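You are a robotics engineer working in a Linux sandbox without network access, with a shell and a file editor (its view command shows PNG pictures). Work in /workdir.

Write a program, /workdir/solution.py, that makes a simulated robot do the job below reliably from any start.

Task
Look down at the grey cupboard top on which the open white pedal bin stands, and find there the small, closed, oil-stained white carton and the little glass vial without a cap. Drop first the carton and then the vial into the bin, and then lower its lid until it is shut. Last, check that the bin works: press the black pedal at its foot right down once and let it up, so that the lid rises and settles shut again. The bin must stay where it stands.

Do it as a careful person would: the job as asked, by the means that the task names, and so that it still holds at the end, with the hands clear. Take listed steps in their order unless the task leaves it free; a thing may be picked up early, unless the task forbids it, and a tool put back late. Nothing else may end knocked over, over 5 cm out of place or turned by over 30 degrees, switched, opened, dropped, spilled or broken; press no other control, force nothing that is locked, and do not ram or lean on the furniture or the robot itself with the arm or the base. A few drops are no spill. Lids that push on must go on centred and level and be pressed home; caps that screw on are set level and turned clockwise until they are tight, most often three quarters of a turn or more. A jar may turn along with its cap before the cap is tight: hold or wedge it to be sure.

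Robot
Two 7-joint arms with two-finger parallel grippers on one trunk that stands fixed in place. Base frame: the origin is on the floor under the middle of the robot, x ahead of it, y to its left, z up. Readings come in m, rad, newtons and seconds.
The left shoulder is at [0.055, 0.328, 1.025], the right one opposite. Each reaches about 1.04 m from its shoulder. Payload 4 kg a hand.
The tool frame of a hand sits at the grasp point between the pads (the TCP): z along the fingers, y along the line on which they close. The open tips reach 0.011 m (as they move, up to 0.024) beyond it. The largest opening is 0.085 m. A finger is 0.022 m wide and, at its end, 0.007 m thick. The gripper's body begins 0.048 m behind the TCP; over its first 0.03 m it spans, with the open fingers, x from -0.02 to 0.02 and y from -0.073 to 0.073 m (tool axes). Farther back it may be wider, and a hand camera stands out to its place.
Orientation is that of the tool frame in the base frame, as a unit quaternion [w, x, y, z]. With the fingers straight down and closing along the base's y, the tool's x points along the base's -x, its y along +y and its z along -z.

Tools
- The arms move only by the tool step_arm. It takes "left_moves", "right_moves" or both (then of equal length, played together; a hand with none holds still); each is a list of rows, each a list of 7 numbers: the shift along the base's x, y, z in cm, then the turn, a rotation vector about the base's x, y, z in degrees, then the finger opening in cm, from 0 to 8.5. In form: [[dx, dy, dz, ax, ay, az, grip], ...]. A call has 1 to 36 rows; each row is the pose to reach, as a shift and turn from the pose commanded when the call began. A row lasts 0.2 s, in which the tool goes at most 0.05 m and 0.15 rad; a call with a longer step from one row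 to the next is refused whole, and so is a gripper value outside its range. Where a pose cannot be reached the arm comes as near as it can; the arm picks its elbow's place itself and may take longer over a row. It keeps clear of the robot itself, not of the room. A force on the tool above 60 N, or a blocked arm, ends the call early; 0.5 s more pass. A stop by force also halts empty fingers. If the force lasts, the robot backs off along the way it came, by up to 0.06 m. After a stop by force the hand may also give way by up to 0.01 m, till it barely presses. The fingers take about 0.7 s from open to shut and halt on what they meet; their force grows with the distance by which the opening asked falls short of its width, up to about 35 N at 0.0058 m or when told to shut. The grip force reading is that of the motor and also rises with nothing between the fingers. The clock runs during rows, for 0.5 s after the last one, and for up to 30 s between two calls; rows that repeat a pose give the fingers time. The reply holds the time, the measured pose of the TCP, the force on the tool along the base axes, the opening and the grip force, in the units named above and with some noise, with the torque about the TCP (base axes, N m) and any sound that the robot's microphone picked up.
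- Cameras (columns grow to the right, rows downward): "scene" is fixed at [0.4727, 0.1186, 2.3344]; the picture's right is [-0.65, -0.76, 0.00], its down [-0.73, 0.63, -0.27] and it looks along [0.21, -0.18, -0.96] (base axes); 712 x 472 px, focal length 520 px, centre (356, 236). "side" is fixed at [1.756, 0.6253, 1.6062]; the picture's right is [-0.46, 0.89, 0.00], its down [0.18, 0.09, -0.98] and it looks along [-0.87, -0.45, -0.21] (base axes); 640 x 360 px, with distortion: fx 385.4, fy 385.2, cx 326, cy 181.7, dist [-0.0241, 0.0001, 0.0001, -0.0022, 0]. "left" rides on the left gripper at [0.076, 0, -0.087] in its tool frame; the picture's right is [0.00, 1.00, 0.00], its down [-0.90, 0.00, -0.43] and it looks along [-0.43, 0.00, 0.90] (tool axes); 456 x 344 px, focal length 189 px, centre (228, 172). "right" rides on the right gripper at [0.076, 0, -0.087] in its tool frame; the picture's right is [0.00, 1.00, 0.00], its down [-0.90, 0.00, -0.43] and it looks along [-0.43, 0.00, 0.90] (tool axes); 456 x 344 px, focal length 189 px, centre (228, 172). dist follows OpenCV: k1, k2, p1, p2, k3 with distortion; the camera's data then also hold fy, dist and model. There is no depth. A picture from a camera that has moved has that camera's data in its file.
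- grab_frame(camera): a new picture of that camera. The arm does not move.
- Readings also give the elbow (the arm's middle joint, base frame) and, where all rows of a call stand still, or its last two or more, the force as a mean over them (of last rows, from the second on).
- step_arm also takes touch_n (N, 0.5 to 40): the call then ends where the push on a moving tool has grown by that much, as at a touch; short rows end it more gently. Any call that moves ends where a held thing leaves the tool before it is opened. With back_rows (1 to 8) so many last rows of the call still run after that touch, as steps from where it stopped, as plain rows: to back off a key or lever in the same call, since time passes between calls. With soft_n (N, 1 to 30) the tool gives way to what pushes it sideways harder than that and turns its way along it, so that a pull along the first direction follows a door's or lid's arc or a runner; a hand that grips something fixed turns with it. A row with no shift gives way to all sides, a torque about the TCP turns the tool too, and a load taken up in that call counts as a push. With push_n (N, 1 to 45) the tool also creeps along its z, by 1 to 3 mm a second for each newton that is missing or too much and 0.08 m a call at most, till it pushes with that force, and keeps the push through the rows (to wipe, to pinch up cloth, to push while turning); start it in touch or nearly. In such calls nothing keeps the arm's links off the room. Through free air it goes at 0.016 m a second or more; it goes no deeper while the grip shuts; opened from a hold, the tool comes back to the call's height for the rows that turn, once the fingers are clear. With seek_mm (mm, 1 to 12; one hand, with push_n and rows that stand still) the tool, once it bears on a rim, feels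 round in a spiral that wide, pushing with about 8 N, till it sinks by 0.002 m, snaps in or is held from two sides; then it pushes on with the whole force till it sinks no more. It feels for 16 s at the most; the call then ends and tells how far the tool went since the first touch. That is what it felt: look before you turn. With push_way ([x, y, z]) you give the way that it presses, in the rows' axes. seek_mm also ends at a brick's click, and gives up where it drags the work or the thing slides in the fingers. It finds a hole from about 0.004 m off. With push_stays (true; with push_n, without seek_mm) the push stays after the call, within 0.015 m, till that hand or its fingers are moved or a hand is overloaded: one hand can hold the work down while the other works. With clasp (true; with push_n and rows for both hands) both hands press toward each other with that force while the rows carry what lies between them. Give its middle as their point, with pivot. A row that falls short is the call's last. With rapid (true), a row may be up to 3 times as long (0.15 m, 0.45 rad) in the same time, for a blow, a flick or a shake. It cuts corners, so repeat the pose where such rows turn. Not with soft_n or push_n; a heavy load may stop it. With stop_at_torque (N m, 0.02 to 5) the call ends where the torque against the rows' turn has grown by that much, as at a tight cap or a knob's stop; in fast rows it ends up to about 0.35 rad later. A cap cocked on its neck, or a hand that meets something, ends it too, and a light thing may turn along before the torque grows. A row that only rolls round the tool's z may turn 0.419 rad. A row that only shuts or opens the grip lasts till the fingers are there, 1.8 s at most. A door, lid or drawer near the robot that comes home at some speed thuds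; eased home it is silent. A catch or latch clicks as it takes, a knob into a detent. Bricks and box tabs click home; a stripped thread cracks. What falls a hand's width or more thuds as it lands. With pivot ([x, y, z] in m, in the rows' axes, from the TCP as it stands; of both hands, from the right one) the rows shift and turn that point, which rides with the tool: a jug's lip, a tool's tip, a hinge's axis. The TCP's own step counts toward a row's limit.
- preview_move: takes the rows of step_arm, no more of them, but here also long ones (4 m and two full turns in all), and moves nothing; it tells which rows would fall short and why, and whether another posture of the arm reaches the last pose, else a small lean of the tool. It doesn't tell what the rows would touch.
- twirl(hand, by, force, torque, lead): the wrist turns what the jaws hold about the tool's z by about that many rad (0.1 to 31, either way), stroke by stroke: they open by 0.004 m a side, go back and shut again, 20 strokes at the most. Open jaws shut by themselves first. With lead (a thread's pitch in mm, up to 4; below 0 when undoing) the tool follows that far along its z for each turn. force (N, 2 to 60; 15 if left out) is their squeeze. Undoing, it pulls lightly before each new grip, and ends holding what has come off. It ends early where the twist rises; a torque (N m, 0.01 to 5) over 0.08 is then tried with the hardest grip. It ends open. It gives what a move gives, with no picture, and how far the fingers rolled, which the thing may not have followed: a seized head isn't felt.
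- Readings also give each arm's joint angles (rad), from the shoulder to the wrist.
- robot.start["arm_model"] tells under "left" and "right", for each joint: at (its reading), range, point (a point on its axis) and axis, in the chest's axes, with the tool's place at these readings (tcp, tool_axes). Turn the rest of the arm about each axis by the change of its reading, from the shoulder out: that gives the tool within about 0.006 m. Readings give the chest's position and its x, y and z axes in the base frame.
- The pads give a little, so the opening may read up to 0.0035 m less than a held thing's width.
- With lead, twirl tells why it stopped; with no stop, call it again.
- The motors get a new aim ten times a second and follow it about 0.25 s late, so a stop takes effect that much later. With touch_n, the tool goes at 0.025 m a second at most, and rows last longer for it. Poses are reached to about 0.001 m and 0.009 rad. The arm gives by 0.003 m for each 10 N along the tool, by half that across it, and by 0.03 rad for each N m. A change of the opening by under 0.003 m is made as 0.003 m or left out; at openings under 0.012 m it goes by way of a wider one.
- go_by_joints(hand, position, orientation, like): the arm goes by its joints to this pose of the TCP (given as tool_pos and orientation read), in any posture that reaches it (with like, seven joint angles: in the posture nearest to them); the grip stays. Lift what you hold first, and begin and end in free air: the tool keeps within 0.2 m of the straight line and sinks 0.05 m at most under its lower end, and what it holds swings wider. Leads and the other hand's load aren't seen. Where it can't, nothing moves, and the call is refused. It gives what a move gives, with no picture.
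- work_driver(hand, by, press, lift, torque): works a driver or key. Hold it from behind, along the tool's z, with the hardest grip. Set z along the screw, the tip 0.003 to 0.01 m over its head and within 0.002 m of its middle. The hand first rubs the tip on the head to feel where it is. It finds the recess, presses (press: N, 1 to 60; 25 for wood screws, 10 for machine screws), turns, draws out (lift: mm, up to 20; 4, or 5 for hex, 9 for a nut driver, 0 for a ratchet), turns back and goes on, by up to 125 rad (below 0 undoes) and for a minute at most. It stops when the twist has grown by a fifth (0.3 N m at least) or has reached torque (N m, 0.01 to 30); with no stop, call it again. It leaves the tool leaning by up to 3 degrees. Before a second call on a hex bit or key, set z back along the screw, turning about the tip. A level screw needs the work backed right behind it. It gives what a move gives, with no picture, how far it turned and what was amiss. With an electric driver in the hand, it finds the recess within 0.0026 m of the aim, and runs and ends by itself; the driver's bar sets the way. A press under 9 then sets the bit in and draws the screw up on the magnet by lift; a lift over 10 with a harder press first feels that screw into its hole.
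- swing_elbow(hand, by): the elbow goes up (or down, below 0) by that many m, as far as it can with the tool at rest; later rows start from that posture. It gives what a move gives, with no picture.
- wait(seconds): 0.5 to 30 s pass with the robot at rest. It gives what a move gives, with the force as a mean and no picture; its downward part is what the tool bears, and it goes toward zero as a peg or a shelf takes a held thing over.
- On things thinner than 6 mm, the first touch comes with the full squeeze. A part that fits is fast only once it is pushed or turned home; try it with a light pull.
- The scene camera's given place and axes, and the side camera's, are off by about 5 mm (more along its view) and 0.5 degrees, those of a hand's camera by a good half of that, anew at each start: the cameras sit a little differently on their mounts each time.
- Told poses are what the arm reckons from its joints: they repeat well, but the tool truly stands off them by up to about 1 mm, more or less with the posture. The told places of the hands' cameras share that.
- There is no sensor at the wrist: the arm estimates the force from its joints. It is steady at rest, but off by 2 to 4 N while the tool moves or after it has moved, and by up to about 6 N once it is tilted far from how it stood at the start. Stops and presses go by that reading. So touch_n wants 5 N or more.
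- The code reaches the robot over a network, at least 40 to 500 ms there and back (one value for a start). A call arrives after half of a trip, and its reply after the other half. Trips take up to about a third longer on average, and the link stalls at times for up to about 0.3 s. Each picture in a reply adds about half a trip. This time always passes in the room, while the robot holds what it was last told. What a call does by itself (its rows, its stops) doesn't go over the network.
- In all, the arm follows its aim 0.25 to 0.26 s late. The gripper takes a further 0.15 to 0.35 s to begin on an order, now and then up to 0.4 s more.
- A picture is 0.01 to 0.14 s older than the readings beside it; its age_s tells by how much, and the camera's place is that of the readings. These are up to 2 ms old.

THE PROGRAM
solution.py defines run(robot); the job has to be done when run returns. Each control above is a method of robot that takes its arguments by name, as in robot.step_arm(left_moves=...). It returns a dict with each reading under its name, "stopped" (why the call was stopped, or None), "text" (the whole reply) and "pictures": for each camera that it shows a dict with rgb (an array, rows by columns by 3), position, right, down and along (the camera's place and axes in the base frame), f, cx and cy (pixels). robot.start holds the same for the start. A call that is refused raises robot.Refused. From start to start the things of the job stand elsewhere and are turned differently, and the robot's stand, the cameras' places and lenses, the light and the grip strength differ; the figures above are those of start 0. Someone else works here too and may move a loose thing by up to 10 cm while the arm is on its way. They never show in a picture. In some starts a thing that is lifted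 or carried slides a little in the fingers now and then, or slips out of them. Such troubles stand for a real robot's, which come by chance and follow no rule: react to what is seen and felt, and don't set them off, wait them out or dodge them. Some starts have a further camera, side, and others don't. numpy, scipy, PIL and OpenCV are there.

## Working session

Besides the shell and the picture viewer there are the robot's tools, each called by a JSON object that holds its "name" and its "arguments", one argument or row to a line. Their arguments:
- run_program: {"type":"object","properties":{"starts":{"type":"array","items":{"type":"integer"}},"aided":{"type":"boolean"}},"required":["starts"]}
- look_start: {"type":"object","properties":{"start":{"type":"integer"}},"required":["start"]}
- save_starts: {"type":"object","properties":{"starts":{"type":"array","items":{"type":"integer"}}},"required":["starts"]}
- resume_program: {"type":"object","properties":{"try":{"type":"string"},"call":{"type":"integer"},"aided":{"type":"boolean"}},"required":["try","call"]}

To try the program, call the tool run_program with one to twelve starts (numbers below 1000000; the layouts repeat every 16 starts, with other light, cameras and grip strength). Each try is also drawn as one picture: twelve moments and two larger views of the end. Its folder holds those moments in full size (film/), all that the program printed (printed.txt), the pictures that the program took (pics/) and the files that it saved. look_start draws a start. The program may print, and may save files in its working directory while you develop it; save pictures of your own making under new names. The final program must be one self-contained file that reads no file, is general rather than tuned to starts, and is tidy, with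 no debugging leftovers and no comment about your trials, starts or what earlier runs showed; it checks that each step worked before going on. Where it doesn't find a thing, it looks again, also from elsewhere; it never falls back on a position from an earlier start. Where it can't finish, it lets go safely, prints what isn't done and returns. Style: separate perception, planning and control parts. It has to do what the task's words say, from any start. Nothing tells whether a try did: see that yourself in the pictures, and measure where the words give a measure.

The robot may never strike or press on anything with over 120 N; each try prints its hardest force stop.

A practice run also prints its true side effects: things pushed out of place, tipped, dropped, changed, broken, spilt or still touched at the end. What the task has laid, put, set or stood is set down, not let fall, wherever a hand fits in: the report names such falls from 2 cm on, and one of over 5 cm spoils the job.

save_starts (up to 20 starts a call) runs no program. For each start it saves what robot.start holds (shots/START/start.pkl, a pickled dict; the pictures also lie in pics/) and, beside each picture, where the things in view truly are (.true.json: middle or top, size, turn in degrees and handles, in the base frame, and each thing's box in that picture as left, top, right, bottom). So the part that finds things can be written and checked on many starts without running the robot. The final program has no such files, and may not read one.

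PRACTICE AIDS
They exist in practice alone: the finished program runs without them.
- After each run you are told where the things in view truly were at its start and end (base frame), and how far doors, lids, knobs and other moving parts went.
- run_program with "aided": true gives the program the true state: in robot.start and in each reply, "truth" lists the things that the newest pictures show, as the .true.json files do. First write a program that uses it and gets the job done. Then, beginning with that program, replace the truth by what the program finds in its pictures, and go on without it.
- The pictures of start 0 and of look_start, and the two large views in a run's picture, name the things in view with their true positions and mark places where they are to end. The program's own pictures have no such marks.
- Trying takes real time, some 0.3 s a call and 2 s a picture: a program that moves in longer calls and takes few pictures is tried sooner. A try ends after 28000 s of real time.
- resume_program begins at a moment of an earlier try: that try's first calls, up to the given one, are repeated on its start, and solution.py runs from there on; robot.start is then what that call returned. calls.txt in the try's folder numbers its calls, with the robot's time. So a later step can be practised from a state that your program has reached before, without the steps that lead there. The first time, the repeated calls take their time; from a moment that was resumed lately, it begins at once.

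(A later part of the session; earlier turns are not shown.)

View /workdir/v/b.png

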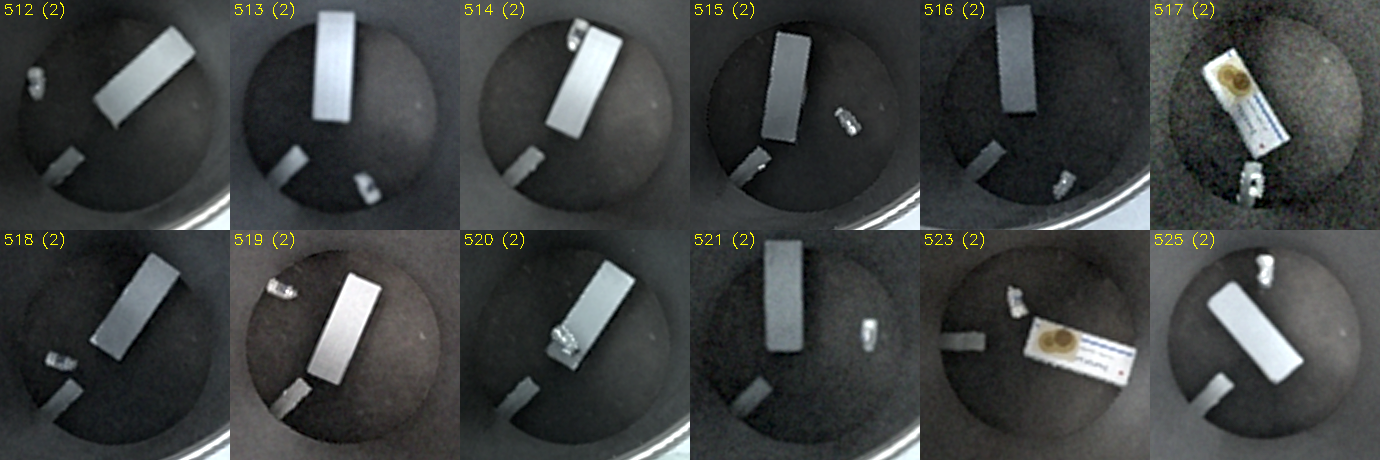

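View /workdir/v/a.png

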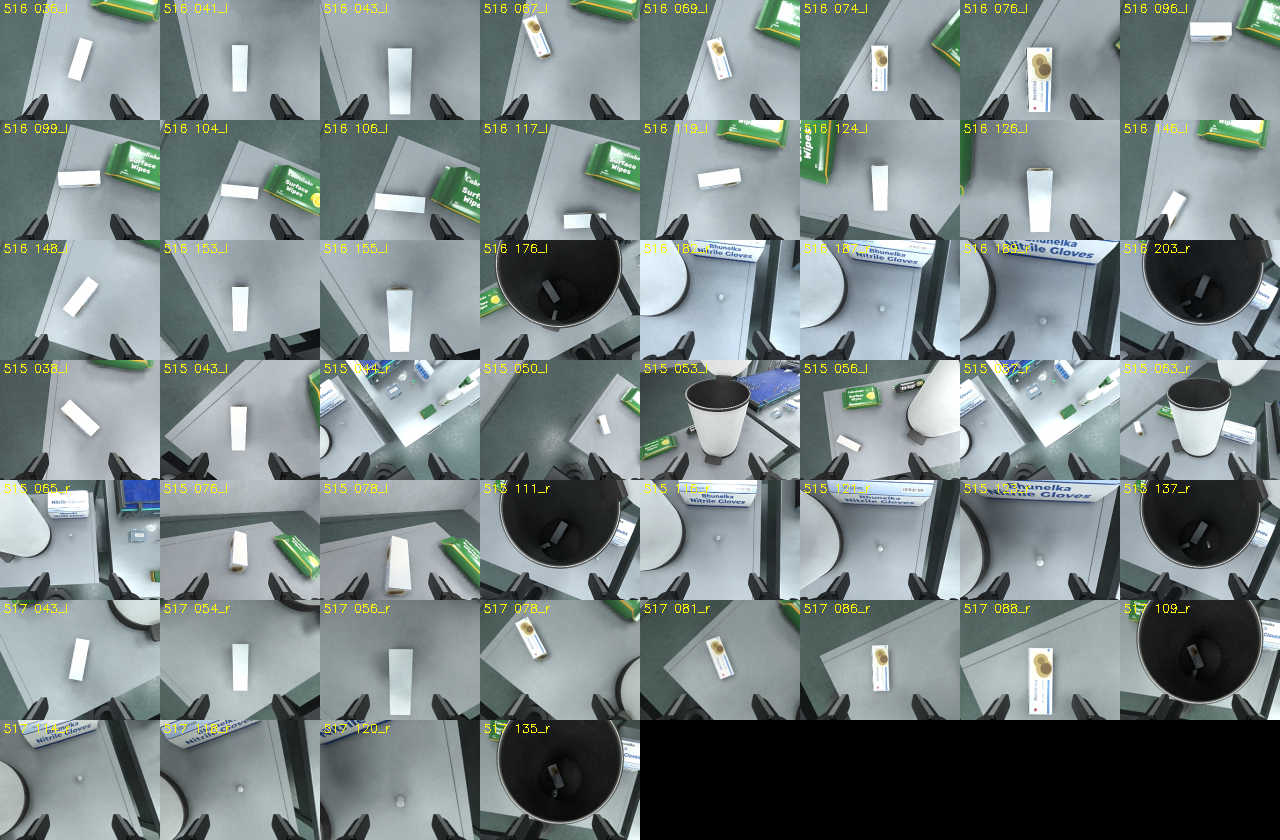

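```bash
cd /workdir && cmp solution.py sol_clean_v4.py && echo same && wc -l solution.py && python3 -m py_compile solution.py && echo compiles && grep -nE "open\(|pickle|truth|imwrite|\.save\(|np\.load|imread" solution.py; grep -nE "^import|^from" solution.py; ls; ls -d */047* 2>/dev/null
```

```text
same
1628 solution.py
compiles
6:from contextlib import suppress
7:from dataclasses import dataclass, replace
8:from itertools import compress, islice, product
10:import cv2
11:import numpy as np
12:from scipy import ndimage
13:from scipy.spatial.transform import Rotation
C.pkl
D.pkl
L.pkl
W.pkl
__pycache__
alarm.py
build.sh
c.txt
cf.pkl
chk.py
chk2.py
dev.py
drop.py
drop2.py
ds.py
firm.py
g1.py
g2.py
g241.pkl
g3.py
geo.pkl
geo.py
hc.pkl
j205.pkl
lay.py
lib.py
lidchk.py
log.pkl
logs.py
m1.txt
m2.txt
mock0.py
mont.py
mont2.py
o1.txt
o2.txt
parts
parts_v2
parts_v3
pics
probe.py
rec_carton.pkl
rec_vial.pkl
replay.py
rp.py
rp3.py
runs
sheet.py
shim.py
shots
sol_aided_v1.py
sol_clean_v1.py
sol_clean_v2.py
sol_clean_v3.py
sol_clean_v4.py
solution.py
start0
t1.py
t10.py
t11.py
t12.py
t13.py
t14.py
t15.py
t16.py
t17.py
t18.py
t19.py
t2.py
t20.py
t21.py
t22.py
t23.py
t24.py
t25.py
t26.py
t27.py
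t28.py
t29.py
t3.py
t30.py
t31.py
t32.py
t33.py
t34.py
t35.py
t36.py
t37.py
t38.py
t39.py
t4.py
t40.py
t41.py
t42.py
t43.py
t44.py
t45.py
t46.py
t47.py
t48.py
t49.py
t5.py
t50.py
t51.py
t52.py
t53.py
t54.py
t55.py
t56.py
t57.py
t58.py
t59.py
t6.py
t60.py
t61.py
t62.py
t63.py
t64.py
t7.py
t8.py
t9.py
tail.py
tr.py
v
vf.pkl
vial.txt
z.py
runs/047_start512
runs/047_start513
runs/047_start514
runs/047_start515
runs/047_start516
runs/047_start517
runs/047_start518
runs/047_start519
runs/047_start520
runs/047_start521
runs/047_start523
runs/047_start525
```

```bash
cd /workdir && for d in $(find . -maxdepth 3 -type d -name '047*' | sort); do echo "== $d"; cat $d/printed.txt 2>/dev/null | head -20; done
```

```text
== ./runs/047_start512
The job is done.
== ./runs/047_start513
The job is done.
== ./runs/047_start514
The job is done.
== ./runs/047_start515
The job is done.
== ./runs/047_start516
The job is done.
== ./runs/047_start517
The job is done.
== ./runs/047_start518
The job is done.
== ./runs/047_start519
The job is done.
== ./runs/047_start520
The job is done.
== ./runs/047_start521
The job is done.
== ./runs/047_start523
The job is done.
== ./runs/047_start525
The job is done.
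```

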